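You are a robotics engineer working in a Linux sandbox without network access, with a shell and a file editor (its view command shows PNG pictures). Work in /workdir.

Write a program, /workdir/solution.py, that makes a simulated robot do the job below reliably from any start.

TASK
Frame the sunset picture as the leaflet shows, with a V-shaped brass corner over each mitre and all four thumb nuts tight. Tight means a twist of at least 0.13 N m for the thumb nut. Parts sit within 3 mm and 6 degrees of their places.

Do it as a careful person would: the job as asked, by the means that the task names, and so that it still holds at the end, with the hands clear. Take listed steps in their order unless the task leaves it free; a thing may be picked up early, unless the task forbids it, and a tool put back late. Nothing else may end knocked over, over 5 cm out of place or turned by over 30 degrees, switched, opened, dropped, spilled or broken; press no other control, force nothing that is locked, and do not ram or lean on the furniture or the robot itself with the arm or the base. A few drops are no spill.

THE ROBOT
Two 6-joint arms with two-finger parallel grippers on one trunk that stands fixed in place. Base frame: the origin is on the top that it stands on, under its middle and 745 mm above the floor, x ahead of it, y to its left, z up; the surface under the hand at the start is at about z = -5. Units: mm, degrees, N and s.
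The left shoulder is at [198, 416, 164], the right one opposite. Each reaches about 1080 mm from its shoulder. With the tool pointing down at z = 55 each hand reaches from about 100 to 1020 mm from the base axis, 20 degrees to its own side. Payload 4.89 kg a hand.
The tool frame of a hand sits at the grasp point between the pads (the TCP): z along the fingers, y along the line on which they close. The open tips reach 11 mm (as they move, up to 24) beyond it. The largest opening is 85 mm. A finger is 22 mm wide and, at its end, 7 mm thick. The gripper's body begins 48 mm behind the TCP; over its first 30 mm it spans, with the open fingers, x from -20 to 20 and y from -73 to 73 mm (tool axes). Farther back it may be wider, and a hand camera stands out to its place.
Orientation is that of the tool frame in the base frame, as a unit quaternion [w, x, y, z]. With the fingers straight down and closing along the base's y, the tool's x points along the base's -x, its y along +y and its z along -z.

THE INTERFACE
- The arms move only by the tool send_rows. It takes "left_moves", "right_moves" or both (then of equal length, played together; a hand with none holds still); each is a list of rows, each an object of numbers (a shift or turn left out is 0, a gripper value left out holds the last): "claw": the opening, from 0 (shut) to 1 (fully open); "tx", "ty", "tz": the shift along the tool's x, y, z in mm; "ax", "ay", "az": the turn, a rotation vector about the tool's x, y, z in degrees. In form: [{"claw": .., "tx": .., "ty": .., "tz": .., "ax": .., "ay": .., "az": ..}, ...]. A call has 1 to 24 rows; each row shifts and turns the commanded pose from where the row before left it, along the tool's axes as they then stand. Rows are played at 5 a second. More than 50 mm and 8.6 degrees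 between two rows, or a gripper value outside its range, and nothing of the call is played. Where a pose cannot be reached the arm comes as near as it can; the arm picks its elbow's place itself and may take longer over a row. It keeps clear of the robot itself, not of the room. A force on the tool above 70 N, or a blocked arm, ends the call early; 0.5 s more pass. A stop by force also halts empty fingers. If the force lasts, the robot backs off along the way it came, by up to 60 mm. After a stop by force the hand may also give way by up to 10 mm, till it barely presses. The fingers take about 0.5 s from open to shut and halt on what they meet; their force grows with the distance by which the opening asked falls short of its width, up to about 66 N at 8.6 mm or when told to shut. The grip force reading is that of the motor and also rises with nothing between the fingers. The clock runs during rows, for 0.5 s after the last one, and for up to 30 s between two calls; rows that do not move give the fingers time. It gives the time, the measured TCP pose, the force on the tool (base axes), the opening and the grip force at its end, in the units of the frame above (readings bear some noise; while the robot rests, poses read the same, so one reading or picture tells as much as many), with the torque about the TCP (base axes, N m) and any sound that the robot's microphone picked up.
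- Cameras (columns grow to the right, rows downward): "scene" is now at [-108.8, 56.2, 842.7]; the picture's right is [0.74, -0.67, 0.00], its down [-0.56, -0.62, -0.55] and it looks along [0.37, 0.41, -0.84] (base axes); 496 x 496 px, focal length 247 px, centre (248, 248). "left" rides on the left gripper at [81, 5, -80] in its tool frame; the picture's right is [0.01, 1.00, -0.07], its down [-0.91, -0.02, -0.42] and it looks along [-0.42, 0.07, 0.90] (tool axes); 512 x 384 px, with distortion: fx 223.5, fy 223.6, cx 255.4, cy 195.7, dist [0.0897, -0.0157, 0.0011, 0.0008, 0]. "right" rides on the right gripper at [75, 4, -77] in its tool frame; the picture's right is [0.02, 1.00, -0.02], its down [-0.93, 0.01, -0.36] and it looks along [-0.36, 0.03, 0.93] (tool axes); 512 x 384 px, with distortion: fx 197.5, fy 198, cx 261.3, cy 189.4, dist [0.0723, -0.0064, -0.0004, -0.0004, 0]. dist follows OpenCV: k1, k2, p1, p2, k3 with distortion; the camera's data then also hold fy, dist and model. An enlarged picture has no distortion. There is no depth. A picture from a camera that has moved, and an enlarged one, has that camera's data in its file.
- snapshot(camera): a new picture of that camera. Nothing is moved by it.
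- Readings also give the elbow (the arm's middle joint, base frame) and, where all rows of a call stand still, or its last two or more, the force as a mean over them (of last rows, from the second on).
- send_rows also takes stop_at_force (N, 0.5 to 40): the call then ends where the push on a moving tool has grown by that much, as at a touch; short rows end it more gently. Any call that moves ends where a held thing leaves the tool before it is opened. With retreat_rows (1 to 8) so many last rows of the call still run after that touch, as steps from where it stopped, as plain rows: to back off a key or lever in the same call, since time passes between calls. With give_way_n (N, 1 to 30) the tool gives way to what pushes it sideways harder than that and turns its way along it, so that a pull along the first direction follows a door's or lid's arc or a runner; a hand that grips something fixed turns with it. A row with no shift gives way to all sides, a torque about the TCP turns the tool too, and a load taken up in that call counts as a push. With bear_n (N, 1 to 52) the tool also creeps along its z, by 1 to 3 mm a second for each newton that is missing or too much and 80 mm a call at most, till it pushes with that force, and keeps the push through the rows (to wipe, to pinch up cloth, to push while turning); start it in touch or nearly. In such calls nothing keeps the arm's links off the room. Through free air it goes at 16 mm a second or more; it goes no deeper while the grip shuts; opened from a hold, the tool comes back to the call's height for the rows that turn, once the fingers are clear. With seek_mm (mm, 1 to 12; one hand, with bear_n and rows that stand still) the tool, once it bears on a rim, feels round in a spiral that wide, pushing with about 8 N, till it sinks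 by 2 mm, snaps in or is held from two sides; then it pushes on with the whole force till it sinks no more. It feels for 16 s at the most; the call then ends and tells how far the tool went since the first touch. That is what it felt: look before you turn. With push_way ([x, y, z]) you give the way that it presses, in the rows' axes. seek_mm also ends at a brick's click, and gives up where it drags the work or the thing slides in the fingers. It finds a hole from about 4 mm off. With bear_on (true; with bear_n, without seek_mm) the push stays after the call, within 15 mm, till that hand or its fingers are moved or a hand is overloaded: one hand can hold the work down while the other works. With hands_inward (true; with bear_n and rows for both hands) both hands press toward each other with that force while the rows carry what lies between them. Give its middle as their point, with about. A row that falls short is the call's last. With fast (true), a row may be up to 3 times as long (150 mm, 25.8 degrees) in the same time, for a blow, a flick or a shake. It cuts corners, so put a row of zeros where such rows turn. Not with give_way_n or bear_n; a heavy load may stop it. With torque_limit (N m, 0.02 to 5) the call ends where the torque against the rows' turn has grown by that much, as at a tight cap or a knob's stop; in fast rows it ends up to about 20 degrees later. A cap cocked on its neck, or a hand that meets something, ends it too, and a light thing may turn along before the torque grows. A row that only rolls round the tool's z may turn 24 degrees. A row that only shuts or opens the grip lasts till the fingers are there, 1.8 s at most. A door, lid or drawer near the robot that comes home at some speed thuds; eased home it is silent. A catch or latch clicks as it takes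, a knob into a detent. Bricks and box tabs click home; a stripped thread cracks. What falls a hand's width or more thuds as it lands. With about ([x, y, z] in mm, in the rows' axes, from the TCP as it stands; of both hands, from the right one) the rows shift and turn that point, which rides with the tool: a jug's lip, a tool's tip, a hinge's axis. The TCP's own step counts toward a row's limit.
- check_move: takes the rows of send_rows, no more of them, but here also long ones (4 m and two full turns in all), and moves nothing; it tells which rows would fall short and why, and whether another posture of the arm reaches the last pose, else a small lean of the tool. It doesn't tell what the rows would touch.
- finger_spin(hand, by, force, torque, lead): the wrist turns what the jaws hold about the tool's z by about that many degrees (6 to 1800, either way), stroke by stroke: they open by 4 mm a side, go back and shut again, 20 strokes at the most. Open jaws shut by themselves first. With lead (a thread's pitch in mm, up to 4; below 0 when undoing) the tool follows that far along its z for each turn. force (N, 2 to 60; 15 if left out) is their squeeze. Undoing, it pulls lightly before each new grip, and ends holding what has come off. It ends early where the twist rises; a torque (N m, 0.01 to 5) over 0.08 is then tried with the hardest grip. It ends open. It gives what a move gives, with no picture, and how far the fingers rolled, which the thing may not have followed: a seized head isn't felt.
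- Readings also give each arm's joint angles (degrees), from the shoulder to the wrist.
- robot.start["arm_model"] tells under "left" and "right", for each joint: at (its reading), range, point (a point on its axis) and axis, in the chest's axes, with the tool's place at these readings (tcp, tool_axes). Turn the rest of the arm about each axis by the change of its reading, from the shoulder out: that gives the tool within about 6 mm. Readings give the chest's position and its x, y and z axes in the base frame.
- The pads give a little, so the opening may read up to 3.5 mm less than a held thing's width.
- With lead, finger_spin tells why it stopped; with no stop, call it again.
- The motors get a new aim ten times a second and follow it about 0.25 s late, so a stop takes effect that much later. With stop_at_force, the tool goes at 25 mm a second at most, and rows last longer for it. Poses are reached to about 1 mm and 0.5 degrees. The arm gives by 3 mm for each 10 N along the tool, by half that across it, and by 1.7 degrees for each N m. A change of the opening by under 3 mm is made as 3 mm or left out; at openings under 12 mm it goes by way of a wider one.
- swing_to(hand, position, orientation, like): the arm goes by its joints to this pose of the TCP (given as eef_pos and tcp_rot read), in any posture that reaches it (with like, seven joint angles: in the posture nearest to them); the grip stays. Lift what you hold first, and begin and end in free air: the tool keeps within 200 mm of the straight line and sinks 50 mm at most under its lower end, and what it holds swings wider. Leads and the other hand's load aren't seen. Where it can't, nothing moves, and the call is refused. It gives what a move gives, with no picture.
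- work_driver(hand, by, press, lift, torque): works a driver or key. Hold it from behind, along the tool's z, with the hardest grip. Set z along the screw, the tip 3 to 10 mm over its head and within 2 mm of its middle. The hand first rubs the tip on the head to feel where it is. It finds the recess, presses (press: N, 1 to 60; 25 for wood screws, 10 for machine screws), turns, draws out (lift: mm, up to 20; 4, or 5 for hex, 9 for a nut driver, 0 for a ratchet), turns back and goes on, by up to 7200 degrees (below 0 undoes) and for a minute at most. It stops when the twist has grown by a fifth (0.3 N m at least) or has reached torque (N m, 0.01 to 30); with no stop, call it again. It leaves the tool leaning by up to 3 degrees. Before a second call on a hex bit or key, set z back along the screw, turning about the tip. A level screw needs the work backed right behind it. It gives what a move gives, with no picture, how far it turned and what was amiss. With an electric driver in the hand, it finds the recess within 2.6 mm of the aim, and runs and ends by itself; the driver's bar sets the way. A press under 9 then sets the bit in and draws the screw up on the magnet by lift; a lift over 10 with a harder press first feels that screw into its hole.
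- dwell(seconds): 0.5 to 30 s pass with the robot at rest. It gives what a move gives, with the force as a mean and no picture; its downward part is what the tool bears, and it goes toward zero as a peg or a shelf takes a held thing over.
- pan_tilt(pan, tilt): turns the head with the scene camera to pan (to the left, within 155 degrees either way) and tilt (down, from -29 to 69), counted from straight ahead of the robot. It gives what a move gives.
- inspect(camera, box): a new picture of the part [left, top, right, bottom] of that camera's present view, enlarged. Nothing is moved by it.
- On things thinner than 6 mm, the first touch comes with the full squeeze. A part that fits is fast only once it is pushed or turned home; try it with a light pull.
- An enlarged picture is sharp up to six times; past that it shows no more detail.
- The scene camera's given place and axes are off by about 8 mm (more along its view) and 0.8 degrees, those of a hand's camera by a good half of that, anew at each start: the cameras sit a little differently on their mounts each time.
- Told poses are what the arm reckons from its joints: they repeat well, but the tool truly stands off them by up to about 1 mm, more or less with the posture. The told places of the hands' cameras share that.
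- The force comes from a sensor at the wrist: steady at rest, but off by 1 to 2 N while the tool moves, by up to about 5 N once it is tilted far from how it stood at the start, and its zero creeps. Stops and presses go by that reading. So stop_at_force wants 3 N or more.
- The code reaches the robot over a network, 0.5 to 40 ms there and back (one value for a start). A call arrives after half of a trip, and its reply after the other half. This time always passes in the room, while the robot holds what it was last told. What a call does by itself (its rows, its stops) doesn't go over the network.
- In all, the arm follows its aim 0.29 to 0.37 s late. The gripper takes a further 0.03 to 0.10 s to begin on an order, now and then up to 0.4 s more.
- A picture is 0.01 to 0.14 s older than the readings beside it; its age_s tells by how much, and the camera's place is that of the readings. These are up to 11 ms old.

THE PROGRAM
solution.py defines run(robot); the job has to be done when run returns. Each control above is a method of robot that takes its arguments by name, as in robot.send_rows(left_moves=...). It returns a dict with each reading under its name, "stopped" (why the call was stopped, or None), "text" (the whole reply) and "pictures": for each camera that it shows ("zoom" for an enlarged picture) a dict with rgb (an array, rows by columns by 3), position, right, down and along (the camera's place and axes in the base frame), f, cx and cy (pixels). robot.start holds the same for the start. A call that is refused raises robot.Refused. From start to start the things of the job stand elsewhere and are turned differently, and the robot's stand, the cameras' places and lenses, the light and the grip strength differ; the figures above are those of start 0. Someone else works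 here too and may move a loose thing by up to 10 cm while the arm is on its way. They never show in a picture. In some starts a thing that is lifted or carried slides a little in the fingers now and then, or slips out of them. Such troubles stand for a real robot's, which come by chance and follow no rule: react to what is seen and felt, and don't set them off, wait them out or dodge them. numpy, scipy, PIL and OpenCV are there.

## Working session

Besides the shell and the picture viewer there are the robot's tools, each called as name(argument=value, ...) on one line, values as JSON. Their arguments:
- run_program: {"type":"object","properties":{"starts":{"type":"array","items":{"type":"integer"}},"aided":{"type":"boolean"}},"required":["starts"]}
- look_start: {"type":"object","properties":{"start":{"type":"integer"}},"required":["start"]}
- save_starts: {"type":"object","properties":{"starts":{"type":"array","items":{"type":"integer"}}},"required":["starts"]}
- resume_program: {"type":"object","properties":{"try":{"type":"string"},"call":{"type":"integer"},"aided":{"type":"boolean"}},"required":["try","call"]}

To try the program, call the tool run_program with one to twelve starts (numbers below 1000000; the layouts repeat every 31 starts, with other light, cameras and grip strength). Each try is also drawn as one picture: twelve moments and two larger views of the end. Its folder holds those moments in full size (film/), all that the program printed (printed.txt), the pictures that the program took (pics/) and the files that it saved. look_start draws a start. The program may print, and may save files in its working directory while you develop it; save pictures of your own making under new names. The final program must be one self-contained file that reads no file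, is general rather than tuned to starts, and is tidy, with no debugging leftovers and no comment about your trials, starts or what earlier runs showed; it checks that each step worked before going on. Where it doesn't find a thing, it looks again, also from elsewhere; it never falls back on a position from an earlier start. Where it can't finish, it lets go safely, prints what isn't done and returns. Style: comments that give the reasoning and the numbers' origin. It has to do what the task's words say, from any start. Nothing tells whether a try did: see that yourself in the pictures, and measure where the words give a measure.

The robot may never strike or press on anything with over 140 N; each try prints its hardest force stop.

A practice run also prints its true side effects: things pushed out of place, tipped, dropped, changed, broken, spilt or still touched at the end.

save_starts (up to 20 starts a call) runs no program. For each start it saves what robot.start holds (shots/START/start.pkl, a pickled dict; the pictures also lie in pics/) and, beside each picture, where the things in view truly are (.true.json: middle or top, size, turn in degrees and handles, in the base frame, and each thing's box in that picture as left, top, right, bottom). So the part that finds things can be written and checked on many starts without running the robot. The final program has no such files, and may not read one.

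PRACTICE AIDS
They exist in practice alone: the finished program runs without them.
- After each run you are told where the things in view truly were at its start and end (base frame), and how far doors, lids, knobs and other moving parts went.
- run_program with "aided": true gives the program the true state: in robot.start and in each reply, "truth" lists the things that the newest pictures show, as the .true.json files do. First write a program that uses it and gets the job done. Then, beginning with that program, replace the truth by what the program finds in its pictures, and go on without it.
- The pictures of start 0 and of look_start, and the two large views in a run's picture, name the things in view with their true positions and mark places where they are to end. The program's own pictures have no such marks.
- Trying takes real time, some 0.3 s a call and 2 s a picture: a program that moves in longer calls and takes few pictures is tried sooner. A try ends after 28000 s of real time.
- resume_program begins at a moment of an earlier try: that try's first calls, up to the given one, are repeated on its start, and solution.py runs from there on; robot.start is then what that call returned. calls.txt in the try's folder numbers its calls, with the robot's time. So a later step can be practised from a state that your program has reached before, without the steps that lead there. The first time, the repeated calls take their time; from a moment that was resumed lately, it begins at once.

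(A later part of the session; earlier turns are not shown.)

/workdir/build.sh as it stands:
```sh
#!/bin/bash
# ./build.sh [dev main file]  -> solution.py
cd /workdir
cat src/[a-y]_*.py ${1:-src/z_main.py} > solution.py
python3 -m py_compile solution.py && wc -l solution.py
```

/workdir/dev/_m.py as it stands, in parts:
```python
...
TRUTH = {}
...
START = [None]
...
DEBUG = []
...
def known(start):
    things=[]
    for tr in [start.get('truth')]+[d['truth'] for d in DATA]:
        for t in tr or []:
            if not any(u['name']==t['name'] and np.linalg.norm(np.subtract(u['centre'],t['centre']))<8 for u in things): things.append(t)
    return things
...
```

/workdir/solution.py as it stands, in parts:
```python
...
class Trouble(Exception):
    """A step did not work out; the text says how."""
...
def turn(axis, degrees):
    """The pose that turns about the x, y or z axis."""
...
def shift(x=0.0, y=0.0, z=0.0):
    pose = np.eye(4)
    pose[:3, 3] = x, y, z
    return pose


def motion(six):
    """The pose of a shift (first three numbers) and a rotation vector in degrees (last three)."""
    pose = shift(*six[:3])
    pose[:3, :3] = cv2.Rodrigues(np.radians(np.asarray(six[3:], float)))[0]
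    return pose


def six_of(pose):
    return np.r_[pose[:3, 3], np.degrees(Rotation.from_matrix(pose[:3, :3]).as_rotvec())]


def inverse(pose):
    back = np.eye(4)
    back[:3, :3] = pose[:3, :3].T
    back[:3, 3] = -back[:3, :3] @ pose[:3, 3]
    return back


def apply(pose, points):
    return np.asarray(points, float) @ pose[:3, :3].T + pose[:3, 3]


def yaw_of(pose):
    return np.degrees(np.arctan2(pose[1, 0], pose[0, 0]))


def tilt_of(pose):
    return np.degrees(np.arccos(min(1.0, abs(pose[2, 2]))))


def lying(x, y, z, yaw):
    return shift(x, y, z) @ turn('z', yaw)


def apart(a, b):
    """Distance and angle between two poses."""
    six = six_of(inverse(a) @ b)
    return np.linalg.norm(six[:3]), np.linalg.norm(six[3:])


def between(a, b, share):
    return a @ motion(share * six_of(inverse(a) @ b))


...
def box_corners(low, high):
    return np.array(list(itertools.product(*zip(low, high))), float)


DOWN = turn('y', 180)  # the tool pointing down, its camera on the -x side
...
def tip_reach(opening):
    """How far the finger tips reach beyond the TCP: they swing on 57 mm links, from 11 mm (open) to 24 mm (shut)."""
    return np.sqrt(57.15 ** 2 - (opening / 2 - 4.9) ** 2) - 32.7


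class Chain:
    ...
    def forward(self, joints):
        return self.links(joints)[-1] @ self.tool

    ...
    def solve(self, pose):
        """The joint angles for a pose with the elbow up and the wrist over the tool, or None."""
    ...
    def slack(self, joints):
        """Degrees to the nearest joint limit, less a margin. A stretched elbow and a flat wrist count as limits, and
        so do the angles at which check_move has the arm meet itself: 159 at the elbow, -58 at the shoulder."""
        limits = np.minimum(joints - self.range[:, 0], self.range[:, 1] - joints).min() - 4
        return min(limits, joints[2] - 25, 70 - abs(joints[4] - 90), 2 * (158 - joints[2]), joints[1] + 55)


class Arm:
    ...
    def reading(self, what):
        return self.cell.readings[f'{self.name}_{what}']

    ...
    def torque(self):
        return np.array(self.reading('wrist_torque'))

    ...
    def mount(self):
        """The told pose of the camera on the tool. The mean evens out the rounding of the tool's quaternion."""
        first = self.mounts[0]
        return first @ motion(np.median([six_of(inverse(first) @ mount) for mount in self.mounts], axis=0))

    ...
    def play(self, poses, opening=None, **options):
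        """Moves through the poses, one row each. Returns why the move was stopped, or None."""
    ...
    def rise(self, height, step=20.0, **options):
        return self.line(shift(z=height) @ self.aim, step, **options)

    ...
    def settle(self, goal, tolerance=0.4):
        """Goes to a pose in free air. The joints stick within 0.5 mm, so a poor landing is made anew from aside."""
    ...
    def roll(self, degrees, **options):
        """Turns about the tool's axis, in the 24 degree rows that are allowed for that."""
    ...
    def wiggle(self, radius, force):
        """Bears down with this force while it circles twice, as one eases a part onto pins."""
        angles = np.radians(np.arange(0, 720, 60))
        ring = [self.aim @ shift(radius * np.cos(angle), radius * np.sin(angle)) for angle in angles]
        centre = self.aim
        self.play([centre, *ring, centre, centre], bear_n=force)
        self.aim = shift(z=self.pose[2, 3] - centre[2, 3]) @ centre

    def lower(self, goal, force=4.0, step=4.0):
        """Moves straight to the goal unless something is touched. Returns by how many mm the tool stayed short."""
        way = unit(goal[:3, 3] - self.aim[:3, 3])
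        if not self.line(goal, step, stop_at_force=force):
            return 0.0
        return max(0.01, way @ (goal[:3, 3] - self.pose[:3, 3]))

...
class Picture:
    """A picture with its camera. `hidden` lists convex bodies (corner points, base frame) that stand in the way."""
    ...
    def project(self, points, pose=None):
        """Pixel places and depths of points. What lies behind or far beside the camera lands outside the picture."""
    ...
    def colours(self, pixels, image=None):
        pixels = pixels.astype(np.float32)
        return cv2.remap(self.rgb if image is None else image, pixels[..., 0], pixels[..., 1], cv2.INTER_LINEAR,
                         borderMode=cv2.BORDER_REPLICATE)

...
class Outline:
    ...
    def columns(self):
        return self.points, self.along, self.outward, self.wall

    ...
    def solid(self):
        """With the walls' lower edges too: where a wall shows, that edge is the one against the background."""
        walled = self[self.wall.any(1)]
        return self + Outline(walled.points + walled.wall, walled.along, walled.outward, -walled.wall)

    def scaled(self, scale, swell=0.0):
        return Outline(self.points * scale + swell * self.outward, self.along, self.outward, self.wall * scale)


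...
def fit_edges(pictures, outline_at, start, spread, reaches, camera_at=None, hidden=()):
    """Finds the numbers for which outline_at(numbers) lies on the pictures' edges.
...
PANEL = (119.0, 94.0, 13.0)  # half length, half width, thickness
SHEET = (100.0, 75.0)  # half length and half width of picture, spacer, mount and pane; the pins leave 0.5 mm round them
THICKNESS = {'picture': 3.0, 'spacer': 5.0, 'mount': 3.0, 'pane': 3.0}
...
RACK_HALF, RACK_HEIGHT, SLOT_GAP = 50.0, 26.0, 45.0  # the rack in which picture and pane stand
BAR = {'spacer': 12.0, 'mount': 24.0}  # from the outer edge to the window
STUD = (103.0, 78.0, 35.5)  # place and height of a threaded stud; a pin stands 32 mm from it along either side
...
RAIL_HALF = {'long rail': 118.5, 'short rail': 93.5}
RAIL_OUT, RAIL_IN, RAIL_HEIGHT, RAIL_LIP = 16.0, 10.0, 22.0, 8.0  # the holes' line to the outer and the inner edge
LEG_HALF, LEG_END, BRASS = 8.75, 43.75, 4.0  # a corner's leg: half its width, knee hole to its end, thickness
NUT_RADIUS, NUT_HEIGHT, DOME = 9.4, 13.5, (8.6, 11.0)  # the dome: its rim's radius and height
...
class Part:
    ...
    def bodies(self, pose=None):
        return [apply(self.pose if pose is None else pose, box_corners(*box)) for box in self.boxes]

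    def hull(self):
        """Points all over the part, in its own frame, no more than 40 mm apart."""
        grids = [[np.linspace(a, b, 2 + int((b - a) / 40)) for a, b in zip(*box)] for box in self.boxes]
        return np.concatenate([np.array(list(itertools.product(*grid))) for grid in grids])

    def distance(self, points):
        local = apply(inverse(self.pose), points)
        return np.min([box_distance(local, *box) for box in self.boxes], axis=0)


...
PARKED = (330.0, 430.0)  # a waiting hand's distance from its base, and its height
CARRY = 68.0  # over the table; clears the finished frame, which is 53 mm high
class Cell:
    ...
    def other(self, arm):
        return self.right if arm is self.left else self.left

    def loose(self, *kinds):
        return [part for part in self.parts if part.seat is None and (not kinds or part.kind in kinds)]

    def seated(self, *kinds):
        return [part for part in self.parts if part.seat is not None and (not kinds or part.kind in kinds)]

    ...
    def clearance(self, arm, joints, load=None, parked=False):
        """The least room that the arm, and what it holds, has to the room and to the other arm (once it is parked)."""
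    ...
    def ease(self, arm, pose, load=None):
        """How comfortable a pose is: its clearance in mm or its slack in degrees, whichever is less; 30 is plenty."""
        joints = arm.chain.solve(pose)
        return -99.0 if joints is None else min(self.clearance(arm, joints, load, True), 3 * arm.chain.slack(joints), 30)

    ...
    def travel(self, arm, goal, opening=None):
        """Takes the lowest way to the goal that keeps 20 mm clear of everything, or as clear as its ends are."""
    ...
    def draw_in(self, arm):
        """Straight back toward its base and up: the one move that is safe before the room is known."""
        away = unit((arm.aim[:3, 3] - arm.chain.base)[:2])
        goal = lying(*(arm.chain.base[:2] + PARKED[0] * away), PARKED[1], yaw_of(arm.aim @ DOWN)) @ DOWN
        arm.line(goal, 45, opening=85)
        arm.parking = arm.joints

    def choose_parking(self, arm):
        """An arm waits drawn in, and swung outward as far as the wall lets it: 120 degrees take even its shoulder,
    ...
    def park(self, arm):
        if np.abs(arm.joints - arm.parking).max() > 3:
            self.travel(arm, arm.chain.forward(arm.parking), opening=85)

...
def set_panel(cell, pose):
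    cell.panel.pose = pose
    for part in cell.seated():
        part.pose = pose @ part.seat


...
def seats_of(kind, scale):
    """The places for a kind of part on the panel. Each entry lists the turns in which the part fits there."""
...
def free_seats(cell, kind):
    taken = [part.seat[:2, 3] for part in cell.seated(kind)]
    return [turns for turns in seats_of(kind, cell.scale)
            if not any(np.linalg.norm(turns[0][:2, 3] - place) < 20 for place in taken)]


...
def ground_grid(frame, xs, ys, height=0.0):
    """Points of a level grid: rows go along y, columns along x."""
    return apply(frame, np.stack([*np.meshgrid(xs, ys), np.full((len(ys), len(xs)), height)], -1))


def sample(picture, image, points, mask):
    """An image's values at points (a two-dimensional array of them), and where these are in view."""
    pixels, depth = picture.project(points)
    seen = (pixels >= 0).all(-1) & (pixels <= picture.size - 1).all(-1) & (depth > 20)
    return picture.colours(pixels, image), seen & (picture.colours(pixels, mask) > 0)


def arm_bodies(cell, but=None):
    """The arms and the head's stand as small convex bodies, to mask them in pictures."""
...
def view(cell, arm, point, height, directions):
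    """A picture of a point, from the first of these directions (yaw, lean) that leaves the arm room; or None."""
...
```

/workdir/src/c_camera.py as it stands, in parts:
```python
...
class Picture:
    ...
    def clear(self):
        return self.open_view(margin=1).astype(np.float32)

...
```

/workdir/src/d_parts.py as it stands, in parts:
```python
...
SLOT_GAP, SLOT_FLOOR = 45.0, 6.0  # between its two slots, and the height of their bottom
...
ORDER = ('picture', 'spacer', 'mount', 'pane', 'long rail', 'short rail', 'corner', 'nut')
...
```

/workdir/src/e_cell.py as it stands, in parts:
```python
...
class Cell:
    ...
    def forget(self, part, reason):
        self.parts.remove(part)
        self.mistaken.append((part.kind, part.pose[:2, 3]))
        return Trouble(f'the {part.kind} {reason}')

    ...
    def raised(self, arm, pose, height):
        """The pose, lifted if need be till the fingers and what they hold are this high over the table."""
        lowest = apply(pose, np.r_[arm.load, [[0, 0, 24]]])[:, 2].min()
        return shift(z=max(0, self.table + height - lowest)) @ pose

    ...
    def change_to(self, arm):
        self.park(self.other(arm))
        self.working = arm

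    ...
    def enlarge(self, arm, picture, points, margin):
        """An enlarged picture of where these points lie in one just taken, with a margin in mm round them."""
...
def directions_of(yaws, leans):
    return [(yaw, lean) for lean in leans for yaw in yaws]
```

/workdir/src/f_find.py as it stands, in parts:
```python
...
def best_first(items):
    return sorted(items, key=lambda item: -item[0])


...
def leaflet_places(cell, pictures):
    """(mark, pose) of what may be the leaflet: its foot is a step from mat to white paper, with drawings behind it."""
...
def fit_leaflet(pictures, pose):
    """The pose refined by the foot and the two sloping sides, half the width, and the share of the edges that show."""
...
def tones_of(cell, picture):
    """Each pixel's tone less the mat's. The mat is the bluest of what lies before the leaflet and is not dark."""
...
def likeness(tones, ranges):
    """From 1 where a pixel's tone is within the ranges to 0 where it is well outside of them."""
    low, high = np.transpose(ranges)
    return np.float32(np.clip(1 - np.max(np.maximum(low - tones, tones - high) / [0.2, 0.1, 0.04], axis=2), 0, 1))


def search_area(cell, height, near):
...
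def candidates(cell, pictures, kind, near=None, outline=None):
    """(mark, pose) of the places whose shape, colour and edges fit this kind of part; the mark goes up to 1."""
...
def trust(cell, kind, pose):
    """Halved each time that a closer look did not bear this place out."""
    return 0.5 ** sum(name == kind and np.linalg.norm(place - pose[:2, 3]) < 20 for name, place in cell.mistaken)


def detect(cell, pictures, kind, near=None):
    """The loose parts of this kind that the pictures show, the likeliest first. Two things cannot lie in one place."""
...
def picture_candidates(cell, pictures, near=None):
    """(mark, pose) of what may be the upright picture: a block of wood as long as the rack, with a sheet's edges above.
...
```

```bash
cd /workdir; cat > src/g_survey.py <<'E'

# ---------------------------------------------------------------------------------------------------------------------
# Looking round, and measuring the panel and the hand cameras against each other

def find_leaflet(cell):
    """Finds the leaflet roughly, from high up and close to the left arm's base, where nothing can be in the way."""
    arm = cell.left
    for each in (cell.left, cell.right):
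        cell.draw_in(each)
    pictures = [Picture(cell.call('snapshot', camera='scene')['pictures']['scene'], hidden=cell.arm_bodies())]
    for azimuth in np.array([20, -35]) - 10 * cell.attempt:
        cell.travel(arm, lying(*arm.chain.base[:2], PARKED[1], azimuth) @ shift(x=PARKED[0]) @ turn('y', -15) @ DOWN)
        pictures.append(cell.look(arm))
        pictures[-1].hidden = cell.arm_bodies(arm)
    places = leaflet_places(cell, pictures)
    log('leaflet', places[0][0], P(places[0][1]))
    if not places or places[0][0] < 0.3:  # look-alikes reach 0.27
        raise Trouble('the leaflet is not in sight')
    cell.leaflet = places[0][1]
    for each in (cell.left, cell.right):
        cell.choose_parking(each)


def survey(cell):
    """Pictures of the whole mat from a row of places 420 mm up. Each survey takes another row, to see behind things."""
    arm, yaw = cell.left, yaw_of(cell.leaflet)
    cell.change_to(arm)
    x, aside = ((-230, 0), (-370, 90), (-200, -70))[cell.surveys % 3]
    cell.surveys += 1
    pictures = []
    for y in range(-380, 600, 235):
        point = apply(cell.leaflet, [x, y + aside, 0])
        heading = cell.heading(arm, point)  # the picture's long side goes across the mat; far places are seen at a slant
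        pictures += cell.view(arm, point, 420, directions_of((yaw + 90, yaw - 90), (10, -8))
                              + directions_of((heading, heading + 180), (0, -12, 25, -25, -35)))
    if not pictures:
        raise Trouble('no view of the mat can be reached')
    return pictures


def get_ready(cell):
    """Finds leaflet and panel, calibrates the left camera, and notes where the parts are."""
    if cell.leaflet is None:
        find_leaflet(cell)
    pictures = survey(cell)
    for _, pose in leaflet_places(cell, pictures)[:1]:
        pose, half, share = fit_leaflet(pictures, pose)
        log('leaflet', P(pose), half, share)
        if share > 0.6:
            cell.leaflet, cell.leaflet_half = pose, half + 5
    panels = []
    for cell.scale in (0.94, 1.0, 1.06):  # kits differ in size by some percent
        panels += [(mark, Part('panel', pose, cell.scale)) for mark, pose in candidates(cell, pictures, 'panel')[:1]]
    if not panels or best_first(panels)[0][0] < 0.15:
        raise Trouble('the back panel is not in sight')
    cell.panel = best_first(panels)[0][1]
    cell.scale = cell.panel.scale
    calibrate(cell, cell.left)
    for picture in pictures:
        picture.pose = picture.told @ motion(cell.left.camera_error)
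    take_stock(cell, pictures)


def take_stock(cell, pictures):
    """Replaces what was known of the loose parts by what these pictures show."""
    cell.parts = cell.seated(*ORDER) + cell.loose('pane')
    if not cell.seated('picture'):
        found = picture_candidates(cell, pictures)
        if not found:
            raise Trouble('the picture is not in sight')
        log('   seen picture', P(found[0][1]), found[0][0])
        note_picture(cell, found[0][1])
    cell.carry = CARRY
    for kind in LOOKS:
        if kind in ORDER and cell.free_seats(kind):
            cell.parts += detect(cell, pictures, kind)[:len(cell.free_seats(kind))]


def note_picture(cell, pose):
    """The pane hardly shows. Until the rack has been seen whole, the arms reckon with one on either side."""
    cell.parts = [part for part in cell.parts if part.kind not in ('picture', 'pane')]
    cell.parts += [Part(kind, pose @ shift(z=side * SLOT_GAP * cell.scale), cell.scale)
                   for kind, side in (('picture', 0), ('pane', -1), ('pane', 1))]
    cell.slot = pose[:3, 3]


def frame_outline(cell):
    """The edges that show where the panel is, in its frame: its own, and those of the rails that cover them."""
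    outline = cell.panel.outline
    for rail in cell.seated(*RAIL_HALF):
        outline = outline[apply(inverse(rail.seat), outline.points)[:, 1] < -RAIL_IN * cell.scale - 8]
    for rail in cell.seated(*RAIL_HALF):
        edges = rail.outline
        outline += edges[(np.abs(edges.outward[:, 1]) > 0.99) & (edges.wall[:, 2] < 0)].moved(rail.seat)
    return outline


def calibrate(cell, arm):
    """Finds how the hand's camera truly sits, together with the panel's pose and, the first time, its height and scale.

    Turned views fix the camera's place across the tool, leaning ones its place along it, near and far ones the scale."""
    centre, carry, pictures = cell.panel.pose[:3, 3], cell.carry, []
    for yaw, lean, height in ((0, 8, 400), (-90, 10, 190), (0, 12, 190), (0, -15, 220), (0, 35, 220), (90, 35, 220),
                              (90, -15, 220), (90, 10, 190), (170, 10, 200)):
        yaws = cell.heading(arm, centre) + yaw + np.array([0, -20, 20, 180])
        pictures += cell.view(arm, centre, height, directions_of(yaws, (lean, lean / 2)))
        if pictures:
            cell.carry = CARRY  # from the first view on, the hand stays over the panel
    cell.carry = carry
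    if len(pictures) < 4:
        raise Trouble(f'the {arm.name} arm reaches too few views of the panel')
    first = not cell.other(arm).calibrated
    nominal, guess = frame_outline(cell).scaled(1 / cell.scale), cell.panel.pose

    def outline_at(numbers):
        return nominal.scaled(numbers[10], numbers[11]).moved(guess @ lying(*numbers[6:10]))

    numbers, share = fit_edges(pictures, outline_at, [0] * 10 + [cell.scale, 0],
                               [5, 5, 5, 0.5, 0.5, 0.5, 8, 8, 6 if first else 0.3, 3, 0.03 if first else 1e-4, 0.05],
                               (16, 10, 6, 4, 2, 1.2, 1), camera_at=lambda picture, numbers: picture.told @ motion(numbers[:6]))
    log('calibration', arm.name, len(pictures), numbers, share)
    if share < 0.7:
        raise Trouble(f'the {arm.name} camera could not be measured against the panel')
    arm.camera_error, arm.calibrated = numbers[:6], True
    if first:
        cell.scale = cell.panel.scale = numbers[10]
        cell.set_panel(guess @ lying(*numbers[6:10]))
        cell.table = cell.leaflet[2, 3] = cell.panel.pose[2, 3] - PANEL[2] * cell.scale


def measure_panel(cell, pictures, guess, reaches, hidden=()):
    """Fits the frame's edges; True if they lie where the pictures have edges. The height is left as it was known."""
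    pose, share = fit_pose(pictures, frame_outline(cell), guess, (4, 4, 1, 1e-3, 1e-3, 2), reaches, hidden=hidden,
                           tolerance=0.7 * reaches[-1])
    log('panel', six_of(inverse(cell.panel.pose) @ pose)[[0, 1, 2, 5]], share)
    pose[2, 3] = cell.panel.pose[2, 3]
    if share > 0.62:  # a panel that has slid along two of its sides still fits by half
        cell.set_panel(pose)
    return share > 0.62


def find_panel_again(cell, arm):
    old = cell.panel.pose
    pictures = cell.view(arm, old[:3, 3], 400)
    for _, pose in candidates(cell, pictures, 'panel', old[:3, 3])[:4]:
        if measure_panel(cell, pictures, pose @ turn('z', 180 * (apart(old, pose)[1] > 90)), (12, 7, 4, 2)):
            return pictures
    raise Trouble('the back panel is not where it was')

E
cat > src/h_sheets.py <<'E'

# ---------------------------------------------------------------------------------------------------------------------
# Taking up, pressing home and letting go

def take_up(cell, arm, part, width, opening):
    """Shuts the fingers on a part and lifts it. The pads give by up to 3.5 mm; empty fingers get where they are told."""
    def holds():
        return max(opening + 1.2, width - 3.5) < arm.opening < width + 2.5

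    arm.grip(opening)
    log('grip', part.kind, arm.opening, width)
    if not holds():
        raise Trouble(f'the fingers missed the {part.kind}')
    arm.source, arm.load = arm.aim, apply(inverse(arm.aim) @ part.pose, part.hull())
    cell.parts.remove(part)
    arm.rise(40)
    if not holds():
        raise Trouble(f'the {part.kind} slipped from the fingers')


def ease_home(arm, height, force, radii, slack):
    """Wiggles in growing circles until the tool is within `slack` of this height. True if it gets there."""
    for radius in radii:
        arm.wiggle(radius, force)
        log('wiggle', radius, arm.pose[2, 3] - height, arm.force)
        if arm.pose[2, 3] < height + slack:
            return True
    return False


def note_seated(cell, part, seat):
    part.seat, part.pose = seat, cell.panel.pose @ seat
    cell.parts.append(part)


def check_sheet(cell, arm, part, places):
    """Feels with shut fingers, at the first of these places that is in reach, that a sheet lies flat between the pins.

    One that hangs on a pin's tip is rubbed about until it drops: the pads hold it better than the pin does."""
    top = THICKNESS[part.kind] * part.scale
    tools = [part.pose @ lying(*place, top + tip_reach(0), yaw) @ DOWN for place in places for yaw in (0, 90, 180, 270)]
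    tools.sort(key=lambda tool: apart(tool, arm.aim)[1] > 100)
    for tool in itertools.islice((tool for tool in tools if cell.ease(arm, [tool, shift(z=50) @ tool]) > 3), 1):
        cell.travel(arm, shift(z=36) @ tool, opening=0)
        arm.lower(shift(z=-5) @ tool, force=3)
        height = arm.pose[2, 3] - tool[2, 3]
        log('touch', part.kind, height)
        flat = height < 2 or ease_home(arm, tool[2, 3], 5, (0.5, 2.5, 4.5, 7, 10), 2)
        arm.rise(40)
        if not flat:
            raise Trouble(f'the {part.kind} does not lie flat')


def let_go(cell, arm):
    """Puts what the hand still holds back where it was taken, or else straight down, and lifts the hand clear."""
    arm.play([arm.aim] * 2)
    if len(arm.load) and arm.reading('grip_force') > 5 and arm.opening > 1.2:
        try:
            cell.travel(arm, shift(z=25) @ arm.source)
        except NoWay:
            print('There is no way back, so the part is set down here.')
        arm.lower(cell.raised(arm, shift(z=-500) @ arm.aim, -3))
    arm.load = NOTHING
    if cell.raised(arm, arm.aim, 230)[2, 3] > arm.aim[2, 3]:
        arm.grip(min(85, arm.opening + 10))
        arm.rise(60)


# ---------------------------------------------------------------------------------------------------------------------
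# Picture and pane. They stand upright and can only be held by their top edge, but the gripper is too thick to lay them
# flat. So the foot is set down against the far pins, and the sheet is let down leaning on the lower finger.

SLANT = 55.0  # degrees from the level; the wrist then stays well over the table
BITE = 18.0  # of the fingers over the top edge
OVERHANG = 58.0  # of the sheet's end toward the camera, which stands 75 to 81 out and so sees the foot's corner


def edge_grip(part, end, overhang=OVERHANG):
    """The tool's pose on a sheet's top (+y) edge, near its +x or -x end."""
    a, b = np.array(SHEET) * part.scale
    thickness = THICKNESS[part.kind] * part.scale
    return (shift(end * (a - overhang), b - BITE + tip_reach(thickness), thickness / 2)
            @ turn('x', 90) @ turn('z', 90 - 90 * end))


def turned_over(part):
    return part.pose @ shift(z=THICKNESS[part.kind] * part.scale) @ turn('y', 180)


def tipped(part, place, angle, gap):
    """A sheet's pose when it is tipped up about its -y edge, that edge being `gap` short of its place."""
    b = SHEET[1] * part.scale
    return place @ shift(y=gap - b) @ turn('x', angle) @ shift(y=b)


def look_at_picture(cell, arm):
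    """Finds the picture anew from either side, and which side is printed: the back is of one plain tone."""
    if not cell.loose('picture'):
        take_stock(cell, survey(cell))
    part = cell.loose('picture')[0]
    top, yaw, pictures = apply(part.pose, [0, SHEET[1], 0]), yaw_of(part.pose), []
    for side in (-1, 1):
        yaws = sorted(yaw + np.array([0, 180]), key=lambda each: -np.cos(np.radians(each - yaw_of(arm.aim @ DOWN))))
        pictures += cell.view(arm, top + side * 85 * part.pose[:3, 2], 210,
                              directions_of([*yaws, yaw + 90 * side, yaw - 90 * side], (10, -10, 30, -30)))
    found = picture_candidates(cell, pictures, top)
    if not found or found[0][0] < 0.3 * trust(cell, 'picture', found[0][1]):
        raise cell.forget(part, 'is not where it seemed to be')
    log('picture', P(found[0][1]), found[0][0])
    note_picture(cell, found[0][1])
    part, printed = cell.loose('picture')[0], 0
    inside = ground_grid(part.pose, np.arange(-70, 71, 5.0), np.arange(-45, 46, 5.0))
    for picture in pictures:
        tones, seen = sample(picture, tones_of(cell, picture), inside)
        if seen.any():  # the warmth scatters by 0.25 or more over the sunset, by under 0.05 over the back
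            printed += apply(inverse(part.pose), picture.place)[2] * seen.mean() * (tones[seen, 1].std() - 0.13)
    log('printed', printed)
    if printed < 0:
        part.pose = turned_over(part)
    return part


def look_at_pane(cell, arm):
    """The pane is found by the rack, which shows through it: it stands in the slot in which the picture did not."""
    s = cell.scale
    pictures = cell.view(arm, np.r_[cell.slot[:2], cell.table], 360)
    found = [(mark, pose) for mark, pose in candidates(cell, pictures, 'rack', cell.slot)
             if np.linalg.norm(pose[:2, 3] - cell.slot[:2]) < 90]
    if not found or found[0][0] < 0.08:
        raise Trouble('the rack is not in sight')
    log('rack', P(found[0][1]), found[0][0])
    slots = [found[0][1] @ shift(0, (side * SLOT_GAP + THICKNESS['pane']) / 2 * s, (SLOT_FLOOR + SHEET[1]) * s) @ turn('x', 90)
             for side in (-1, 1)]
    part = Part('pane', max(slots, key=lambda pose: np.linalg.norm(pose[:3, 3] - cell.slot)), s)
    cell.parts = [other for other in cell.parts if other.kind != 'pane'] + [part]
    return part


def plan_sheet(cell, arm, part):
    """The side of the sheet that goes up, the end at which to hold it, and the way round in which to lay it."""
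    plans = []
    sides = [part.pose] + [turned_over(part)] * (part.kind == 'pane')
    for pose, end, seat in itertools.product(sides, (1, -1), seats_of(part.kind, part.scale)[0]):
        grip, place = edge_grip(part, end), cell.panel.pose @ seat
        laying = [tipped(part, place, angle, 3) @ grip for angle in (90, 70, SLANT)]
        laying.append(shift(*(apply(place, [0, SHEET[1] * part.scale, 0]) - apply(laying[-1], [0, 0, 24]))) @ laying[-1])
        laying = [shift(z=45) @ laying[0] @ shift(x=-35), *laying, laying[-1] @ shift(z=-50)]
        eases = cell.ease(arm, [shift(z=BITE + 25) @ pose @ grip]), cell.ease(arm, laying)
        plans.append((min(eases) + 0.01 * sum(eases), pose, end, seat))
    log('plans', [round(plan[0]) for plan in plans])
    plans = [plan for plan in best_first(plans) if plan[0] > 0]
    if not plans:
        raise Trouble(f'the {part.kind} cannot be brought to the panel')
    return plans[cell.attempt % len(plans)][1:]


def foot_corner(picture, tool, part):
    """How far from the tool's axis the held sheet's foot ends, or None if that doesn't show.

    The camera sees the sheet edge-on, as a wedge whose tip is this corner; the background there has to be plain."""
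    depth = tip_reach(3) - BITE + 2 * SHEET[1] * part.scale
    xs, ys = OVERHANG + np.arange(-26, 22, 0.25), np.arange(-3, 3.1, 0.25)
    strips = cv2.blur(picture.colours(picture.project(ground_grid(tool @ shift(z=depth), xs, ys))[0]), (1, 9))[4:-4]
    DEBUG.append(strips)
    slope = 4 * np.linalg.norm(gaussian_filter1d(strips, 2, axis=1, order=1), axis=2).max(0)  # grey levels a mm
    peaks = np.flatnonzero((slope == maximum_filter(slope, 9)) & (slope > max(8, 0.4 * slope.max())))
    log('peaks', xs[peaks], slope[peaks], np.median(slope), slope.max())
    return xs[peaks[-1]] if len(peaks) else None


def let_down(arm, part, place):
    """Opens the fingers and lowers the leaning sheet on the lower one, which then draws out from under it."""
    length, thickness = 2 * SHEET[1] * part.scale, THICKNESS[part.kind] * part.scale
    opening = 38.0  # the upper finger then clears the sheet when it lies flat
    way, normal = (apply(turn('x', angle), [0, 1, 0]) for angle in (SLANT, SLANT + 90))
    start = arm.aim

    def tool_at(angle, gap, bite):
        edge = apply(tipped(part, np.eye(4), angle, gap), [0, length / 2, 0])
        pose = inverse(place) @ start
        pose[1:3, 3] = (edge + (tip_reach(opening) - bite) * way + opening / 2 * normal)[1:]
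        return place @ pose

    arm.load = NOTHING
    arm.play([start] * 3, opening)
    first = SLANT - np.degrees((opening - thickness) / 2 / length)
    # The foot slides on to the far pins as the sheet comes down; the near edge passes the pins' tips at 10 degrees.
    arm.play([tool_at(angle, thickness * np.sin(np.radians(angle)), np.interp(angle, (7, 20, first), (6, 12, BITE - 2)))
              for angle in np.r_[np.linspace(first, 16, 9)[1:], 13, 11, 9, 7]])
    arm.lower(tool_at(2, 0, 5), force=3)
    arm.play([shift(*(out * place[:3, 1] + [0, 0, 1])) @ arm.aim for out in range(0, 11, 2)])
    arm.line(arm.aim @ shift(z=-50))


def lay_sheet(cell, kind):
    arm, s = cell.left, cell.scale  # the rack stands at the kit's left end
    cell.change_to(arm)
    if not cell.seated(kind):
        part = look_at_picture(cell, arm) if kind == 'picture' else look_at_pane(cell, arm)
        part.pose, end, seat = plan_sheet(cell, arm, part)
        grip = edge_grip(part, end)
        cell.travel(arm, shift(z=BITE + 25) @ part.pose @ grip, opening=30)
        if arm.lower(part.pose @ grip, force=5, step=5):
            raise Trouble(f'the fingers met something over the {kind}')
        take_up(cell, arm, part, THICKNESS[kind] * s, 0)

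        # Held here, the foot's corner shows against the plain panel, or the plain bar of the mount.
        for _ in range(2):
            cell.travel(arm, shift(z=45) @ tipped(part, cell.panel.pose @ seat, 90, 13.5 * s) @ grip @ shift(x=-35))
            picture = cell.look(arm)
            if measure_panel(cell, [picture], cell.panel.pose, (5, 3, 1.5)):
                break
            find_panel_again(cell, arm)
        else:
            raise Trouble('the back panel cannot be measured')
        corner = apply(arm.pose @ inverse(grip), [end * SHEET[0] * s, -SHEET[1] * s, 0])
        overhang = foot_corner(cell.enlarge(arm, picture, corner, 25), arm.pose, part)
        grip, place = edge_grip(part, end, overhang or OVERHANG), cell.panel.pose @ seat

        gap = THICKNESS[kind] * s * np.sin(np.radians(SLANT)) + 1
        goal = tipped(part, place, SLANT, gap) @ grip
        arm.play([shift(z=45) @ tipped(part, place, angle, gap + 25) @ grip for angle in np.linspace(90, SLANT, 7)[1:]])
        arm.settle(goal @ shift(z=-45))
        arm.lower(goal @ shift(z=4), force=3)
        short = -(inverse(goal) @ arm.pose)[2, 3]
        log('foot short', short)
        if short > 8:
            raise Trouble(f'the foot of the {kind} met something')
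        let_down(arm, part, place)
        note_seated(cell, part, seat)
    check_sheet(cell, arm, cell.seated(kind)[0], [(0, 30), (0, -30), (50, 0), (-50, 0)])

E
cat > src/i_flat.py <<'E'

# ---------------------------------------------------------------------------------------------------------------------
# The parts that lie flat: they are taken from above and lowered straight onto their seats

HOVER = 55.0  # a carried part's underside over the panel, clear of the studs
ENGAGED = 6.2  # a nut's height over its seat when its thread meets the stud's; on top of the stud it is 9.5


def grip_width(part):
    return {**BAR, 'corner': 2 * LEG_HALF, 'nut': 2 * NUT_RADIUS}.get(part.kind, RAIL_OUT + RAIL_IN) * part.scale


def grips_of(part, lean):
    """The tool's poses on a part, each with a cost. Near a base or the leaflet the tool has to lean; it does so about
    the line on which the fingers close, and by 30 degrees at most toward the camera, which would get too low."""
    s, kind, width = part.scale, part.kind, grip_width(part)
    if kind in BAR:  # across a side, best the middle of a long one; the tips reach a little under it
        low, (a, b) = {'spacer': -1.0, 'mount': -2.0}[kind], np.array(SHEET) * s - width / 2
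        places = [(turn('z', yaw) @ shift(x, b), abs(x) / 20) for yaw in (0, 180) for x in (0, -30, 30)]
        places += [(turn('z', yaw) @ shift(y=a), 3) for yaw in (90, 270)]
    elif kind in RAIL_HALF:  # by its lip, so that the inner finger stays over the pane
        low = (RAIL_HEIGHT - RAIL_LIP) * s + 1.5
        places = [(shift(x, (RAIL_OUT - RAIL_IN) / 2 * s), abs(x) / 5) for x in (0, -20, 20)]
    elif kind == 'corner':  # across a leg
        low, out = -0.3, LEG_HALF * s + 17 + abs(lean) / 10
        places = [(lying(-out, 0, 0, 180), 0), (lying(0, -out, 0, 270), 0)]
    else:
        low, places = 3.5, [(turn('z', yaw), 0) for yaw in range(0, 180, 45)]
    grips = []
    for (place, cost), yaw, angle in itertools.product(places, (0, 180), {lean, -lean} - {-45}):
        sin, cos = np.sin(np.radians(angle)), np.cos(np.radians(angle))  # the 22 mm wide tips then hold with a corner
        tips = shift(-11 * cos * angle / 45, 0, low + 11 * abs(sin)) @ turn('y', angle)
        hidden = 3 * (kind == 'corner' and yaw == 180)  # the knee then lies behind the fingers, for the camera
        grips.append((place @ turn('z', yaw) @ tips @ shift(z=tip_reach(width)) @ DOWN, cost + hidden + lean / 3))
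    return grips


def hand_room(cell, part, tool):
    """How near the opened fingers (22 mm wide, 7 mm thick at the end, then spreading) and the camera get to other parts."""
    opening = grip_width(part) + 10
    profile = [(0, 0), (7, 0), (9, 10), (12, 22), (16, 36), (28, 48), (38, 62)]
    fingers = [(x, side * (opening / 2 + out), tip_reach(opening) - up)
               for x in (-11, -4, 4, 11) for side in (-1, 1) for out, up in profile]
    points = apply(tool, np.r_[fingers, box_corners((60, -34, -124), (108, 39, -76))])
    return min(other.distance(points).min() for other in [cell.panel, *cell.parts] if other is not part)


def plan_flat(cell, part):
    """The arm, grip and seat for a part, chosen so that the others of its kind can also get to a seat.

    Room beyond 12 mm earns nothing, so a plain grip by the arm that is at work wins wherever it will do."""
    seats = cell.free_seats(part.kind)
    parts = [part, *(other for other in cell.loose(part.kind) if other is not part)][:len(seats)]
    best = {}
    for lean in (0, 15, 30, 45):
        for arm in (cell.left, cell.right):
            putting = {}  # a round nut gives the same few tool poses again and again

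            def put_ease(seat):
                tool = cell.panel.pose @ seat @ grip
                key = (tool.round(1) + 0).tobytes()
                if key not in putting:
                    putting[key] = cell.ease(arm, [tool, shift(z=45) @ tool], apply(inverse(grip), part.hull()))
                return putting[key]

            for grip, cost in grips_of(part, lean):
                cost += 2 * (arm is not cell.working) + 2 * (not arm.calibrated)
                for i, each in enumerate(parts):
                    tool = each.pose @ grip
                    take = min(cell.ease(arm, [tool, shift(z=70) @ tool]), 4 * hand_room(cell, each, tool))
                    for j, turns in enumerate(seats if take > 0 else []):
                        seat = max(turns, key=put_ease)
                        mark = min(take, put_ease(seat), 12) + 0.01 * (take + put_ease(seat)) - cost
                        if put_ease(seat) > 0 and mark > best.get((i, j), [-99])[0]:
                            best[i, j] = mark, arm, grip, seat
        orders = [order for order in itertools.permutations(range(len(seats)), len(parts)) if (0, order[0]) in best]
        marks = {order: [best.get(pair, [-50])[0] for pair in enumerate(order)] for order in orders}
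        order = max(orders, key=lambda order: sum(marks[order]), default=None)
        if order and min(marks[order]) > 12 - (lean + 15) / 3:  # more lean could not do better
            break
    if not order:
        raise cell.forget(part, 'cannot be brought to a seat')
    log('plan', part.kind, best[0, order[0]][1].name, 'lean', round(tilt_of(best[0, order[0]][2])), np.array(marks[order]))
    return best[0, order[0]][1:]


def call_in(cell, arm):
    cell.change_to(arm)
    if not arm.calibrated:
        calibrate(cell, arm)


def measure_part(cell, arm, part, pictures, spread, reaches):
    """Refines a lying part's pose from pictures, the last one just taken. Returns the share of its edges that fit."""
    if part.kind in ('corner', 'nut'):
        pictures = [cell.enlarge(arm, pictures[-1], part.bodies(), 10)]
    tip = spread if part.kind in BAR and len(pictures) > 1 else 1e-3  # these lie on bars, and may have tipped off one
    pose, share = fit_pose(pictures, part.outline, part.pose,
                           (spread, spread, tip, tip, tip, 1e-3 if part.kind == 'nut' else spread), reaches)
    log('measure', part.kind, six_of(inverse(part.pose) @ pose), share)
    part.pose = pose
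    return share


def look_closely(cell, arm, part):
    """Finds a part anew from straight above; someone may have moved it since it was last seen."""
    for _ in range(3):
        pictures = []
        for aside in (-45, 45) if part.kind in BAR else (0,):
            pictures += cell.view(arm, part.centre + aside * part.pose[:3, 0], 240)
        found = detect(cell, pictures, part.kind, part.centre)[:len(cell.free_seats(part.kind))]
        if not found:
            break
        seen = min(found, key=lambda other: np.linalg.norm(other.centre - part.centre))
        moved = np.linalg.norm(seen.centre - part.centre) > 20
        if moved:
            cell.mistaken.append((part.kind, part.pose[:2, 3]))
        stale = [part] + [other for other in cell.loose(part.kind) if np.linalg.norm(other.centre - seen.centre) < 15]
        cell.parts, part = [seen] + [other for other in cell.parts if other not in stale], seen
        if not moved:
            if measure_part(cell, arm, part, pictures, 4, (8, 5, 3, 1.5) if part.kind in BAR else (4, 2.5, 1.5)) > 0.5:
                return part
            break
    raise cell.forget(part, 'is not where it seemed to be')


def take_flat(cell, arm, part, grip):
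    """Takes a part after a last look from just above it. Returns the grip as it came out."""
    width = grip_width(part)
    above, opening = {'corner': (25, 85), 'nut': (35, 50)}.get(part.kind, (50, width + 30))
    cell.travel(arm, shift(z=above) @ part.pose @ grip, opening)
    if measure_part(cell, arm, part, [cell.look(arm)], 2, (3, 1.5, 1)) < 0.5:
        raise Trouble(f'the {part.kind} has moved')
    tool = part.pose @ grip
    arm.line(shift(z=16) @ tool, opening=width + 10)
    if arm.lower(tool, step=4):
        if arm.pose[2, 3] > tool[2, 3] + 2.5:
            raise Trouble(f'the fingers met something beside the {part.kind}')
        arm.line(shift(z=0.3) @ arm.aim)
    grip = grip @ shift(*(inverse(tool) @ arm.pose)[:3, 3] * [1, 0, 1])  # the fingers centre the part
    take_up(cell, arm, part, width, width - 4 if part.kind in BAR else 0)  # card gets a light grip, of about 25 N
    return grip


def from_tool(arm, picture):
    """The picture with its camera placed in the tool's frame, in which a held part stands still."""
    picture, back = copy.copy(picture), inverse(arm.pose)
    picture.pose, picture.hidden = back @ picture.pose, [apply(back, body) for body in picture.hidden]
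    return picture


def aim_flat(cell, arm, part, grip, seat):
    """Carries a part over its seat, measuring the panel on the way and then the part in the fingers. Returns the grip."""
    def look():
        part.pose = arm.pose @ inverse(grip)
        picture = cell.look(arm)
        close = cell.enlarge(arm, picture, part.bodies(), 8) if part.kind in ('corner', 'nut') else picture
        return picture, from_tool(arm, close)

    # The hand first stops where its camera looks at the middle of the panel, and so sees edges all round.
    hover = shift(z=HOVER * cell.scale - seat[2, 3]) @ seat @ grip
    camera = (hover @ arm.mount)[:3, 3]
    sight = (camera - hover[:3, 2] * camera[2] / hover[2, 2])[:2]
    inward = np.clip(sight, (-65, -40), (65, 40)) - sight
    for _ in range(2):
        stops = [cell.panel.pose @ shift(*share * inward) @ hover for share in (1, 0.7, 0.4, 0)]
        cell.travel(arm, next((stop for stop in stops if cell.ease(arm, [stop], arm.load) > 8), stops[-1]))
        picture, first = look()
        if measure_panel(cell, [picture], cell.panel.pose, (4, 2, 1), part.bodies()):
            break
        find_panel_again(cell, arm)
    else:
        raise Trouble('the back panel cannot be measured')
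    cell.travel(arm, cell.panel.pose @ hover)
    # The pads fix the part across them, but it may have slid or turned along them; thin card may also droop.
    fingers = shift(z=tip_reach(arm.opening) - 3)
    turns = (1e-3,) * 3 if part.kind == 'nut' else (1.0 if part.kind in BAR else 0.1, 0.15, 0.15)
    outline = part.outline if part.kind == 'nut' else part.outline.solid()
    pose, share = fit_pose([first, look()[1]], outline, inverse(grip), (0.5, 0.3, 0.2, *turns), (2.5, 1.5, 1), frame=fingers)
    log('in hand', six_of(inverse(fingers) @ pose @ grip @ fingers), share)
    if share < 0.5:
        raise Trouble(f'the {part.kind} has shifted in the fingers')
    return inverse(pose)


def set_in(cell, arm, part, grip, seat):
    """Lowers a part onto its pins or its stud, and lets go once it is all the way down."""
    s, place = cell.scale, cell.panel.pose @ seat
    goal = shift(z=ENGAGED * s * (part.kind == 'nut')) @ place @ grip
    if part.kind in RAIL_HALF:
        # A rail goes down 7 mm outside its place and then in between its neighbours, before the pins reach its holes.
        out = 7 * place[:3, 1]
        arm.line(shift(*out + [0, 0, (STUD[2] + 3) * s]) @ goal)
        if not arm.lower(shift(*out + [0, 0, 16.5 * s]) @ goal):
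            arm.play([shift(*share * out + [0, 0, 16.5 * s]) @ goal for share in (0.7, 0.4, 0.2, 0, 0)])
    else:
        arm.settle(shift(z=(STUD[2] + 3) * s - seat[2, 3]) @ place @ grip)
    arm.lower(shift(z=-2) @ goal, step=2.5)
    log('short', arm.pose[2, 3] - goal[2, 3], arm.force)
    # Heights are known to about 1 mm, and whatever hangs on a pin or a stud is 3 mm too high at the least.
    force = 4 if part.kind in (*BAR, 'nut') else 9
    if arm.pose[2, 3] > goal[2, 3] + 0.8 and not ease_home(arm, goal[2, 3], force, (0.4, 1.2, 2.2, 3.2), 1.8):
        raise Trouble(f'the {part.kind} does not go down')
    arm.load = NOTHING
    arm.grip(grip_width(part) + 8)
    note_seated(cell, part, seat)
    arm.rise(35)


def put_flat(cell, kind):
    if not cell.loose(kind):
        take_stock(cell, survey(cell))
    if not cell.loose(kind):
        raise Trouble(f'no {kind} is in sight')
    part = cell.loose(kind)[0]
    call_in(cell, plan_flat(cell, part)[0])
    part = look_closely(cell, cell.working, part)
    arm, grip, seat = plan_flat(cell, part)
    call_in(cell, arm)
    grip = take_flat(cell, arm, part, grip)
    grip = aim_flat(cell, arm, part, grip, seat)
    set_in(cell, arm, part, grip, seat)


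def put_card(cell, kind):
    """Spacer or mount. The side that was held went down by feel; the far one could still hang on a pin."""
    if not cell.seated(kind):
        put_flat(cell, kind)
    arm, part = cell.working, cell.seated(kind)[0]
    a, b = (np.array(SHEET) - BAR[kind] / 2) * cell.scale
    hand = apply(inverse(part.pose), arm.pose[:3, 3])[:2]
    check_sheet(cell, arm, part, sorted([(0, b), (0, -b), (a, 0), (-a, 0)], key=lambda place: hand @ place))

E
cat > src/j_nuts.py <<'E'

# ---------------------------------------------------------------------------------------------------------------------
# Tightening the nuts

TIGHT = 0.24  # the mean twist that is aimed at: well over the 0.13 asked, well under the 0.45 that turns the whole frame


def over_stud(cell, place):
    """The tool on a stud's axis. With the tips 3.5 mm over the brass, the pads cover the nut on its whole way down."""
    return shift(*place[:3, 3]) @ shift(z=3.5 + tip_reach(2 * NUT_RADIUS * cell.scale)) @ DOWN


def stroke_range(cell, arm, tool, room=3):
    """The widest range of the last joint in which the hand can turn about the tool's axis, or None if that is small."""
    joints = arm.chain.solve(lying(*tool[:3, 3], cell.heading(arm, tool[:3, 3])) @ DOWN)
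    if joints is None or 3 * arm.chain.slack(joints) < room:
        return None
    runs = [[]]
    for angle in range(-165, 166, 15):
        joints[5] = arm.chain.roll_sign * angle
        if cell.clearance(arm, joints, parked=True) > room + 5:
            runs[-1].append(angle)
        else:
            runs.append([])
    run = max(runs, key=len)
    return (run[0], run[-1]) if len(run) > 7 else None


def twist(arm, room):
    """Turns on with the hardest grip, 2 degrees at a time. True once the nut is tight, False if it still runs freely.

    Under that grip single readings scatter by 0.1 N m, so only means count. Should the frame start to turn along before
    TIGHT is reached, a longer mean that is still well over 0.13 will do."""
    zero, twists = arm.torque[2], []
    arm.grip(0)
    for _ in range(int(room / 2)):
        arm.play([arm.aim @ turn('z', 2)] * 2)
        twists.append(arm.torque[2] - zero)
        if len(twists) >= 6 and np.mean(twists[-6:]) > TIGHT or len(twists) >= 16 and np.mean(twists[-16:]) > 0.18:
            log('twists', np.array(twists))
            return True
        if len(twists) >= 16 and np.mean(twists[-8:]) < 0.04:
            break
    log('twists', np.array(twists))
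    return False


def tighten(cell, nut):
    """Runs a nut down in strokes with a light grip, and then tightens it. It has about 8 turns to go."""
    width, tool = grip_width(nut), over_stud(cell, nut.pose)
    ranges = [(arm, stroke_range(cell, arm, tool)) for arm in (cell.working, cell.other(cell.working))]
    arm, span = next((pair for pair in ranges if pair[1]), (None, None))
    if arm is None:
        raise Trouble('neither hand can turn this nut')
    call_in(cell, arm)
    joints = arm.chain.solve(lying(*tool[:3, 3], cell.heading(arm, tool[:3, 3])) @ DOWN)
    joints[5] = arm.chain.roll_sign * np.clip(arm.chain.roll_sign * arm.joints[5], *span)
    tool = arm.chain.forward(joints)
    cell.travel(arm, shift(z=30) @ tool, opening=width + 10)
    if arm.lower(tool, step=4) and arm.pose[2, 3] > tool[2, 3] + 2:
        raise Trouble('the fingers met something beside the nut')
    turned = 0
    while turned < 12 * 360 and not nut.tight:
        arm.roll(span[0], advance=round(arm.aim[2, 3] - tool[2, 3], 1))
        arm.grip(width - 2.5)
        if abs(arm.opening - width) > 1.7:
            raise cell.forget(nut, 'has left its stud')
        stiff = arm.roll(span[1], advance=1.2, torque_limit=0.08)  # the advance presses the nut into its thread
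        turned += arm.chain.roll_sign * arm.joints[5] - span[0]
        log('stroke', round(turned), stiff, arm.opening, arm.force, arm.torque[2])
        arm.grip(width + 8)
        if stiff:
            arm.roll(span[0], advance=round(arm.aim[2, 3] - tool[2, 3], 1))
            nut.tight = twist(arm, min(span[1] - span[0], 120))
            turned += arm.chain.roll_sign * arm.joints[5] - span[0]
            arm.grip(width + 8)
    arm.rise(45)
    if not nut.tight:
        raise Trouble('the nut does not get tight')


def slide_frame(cell):
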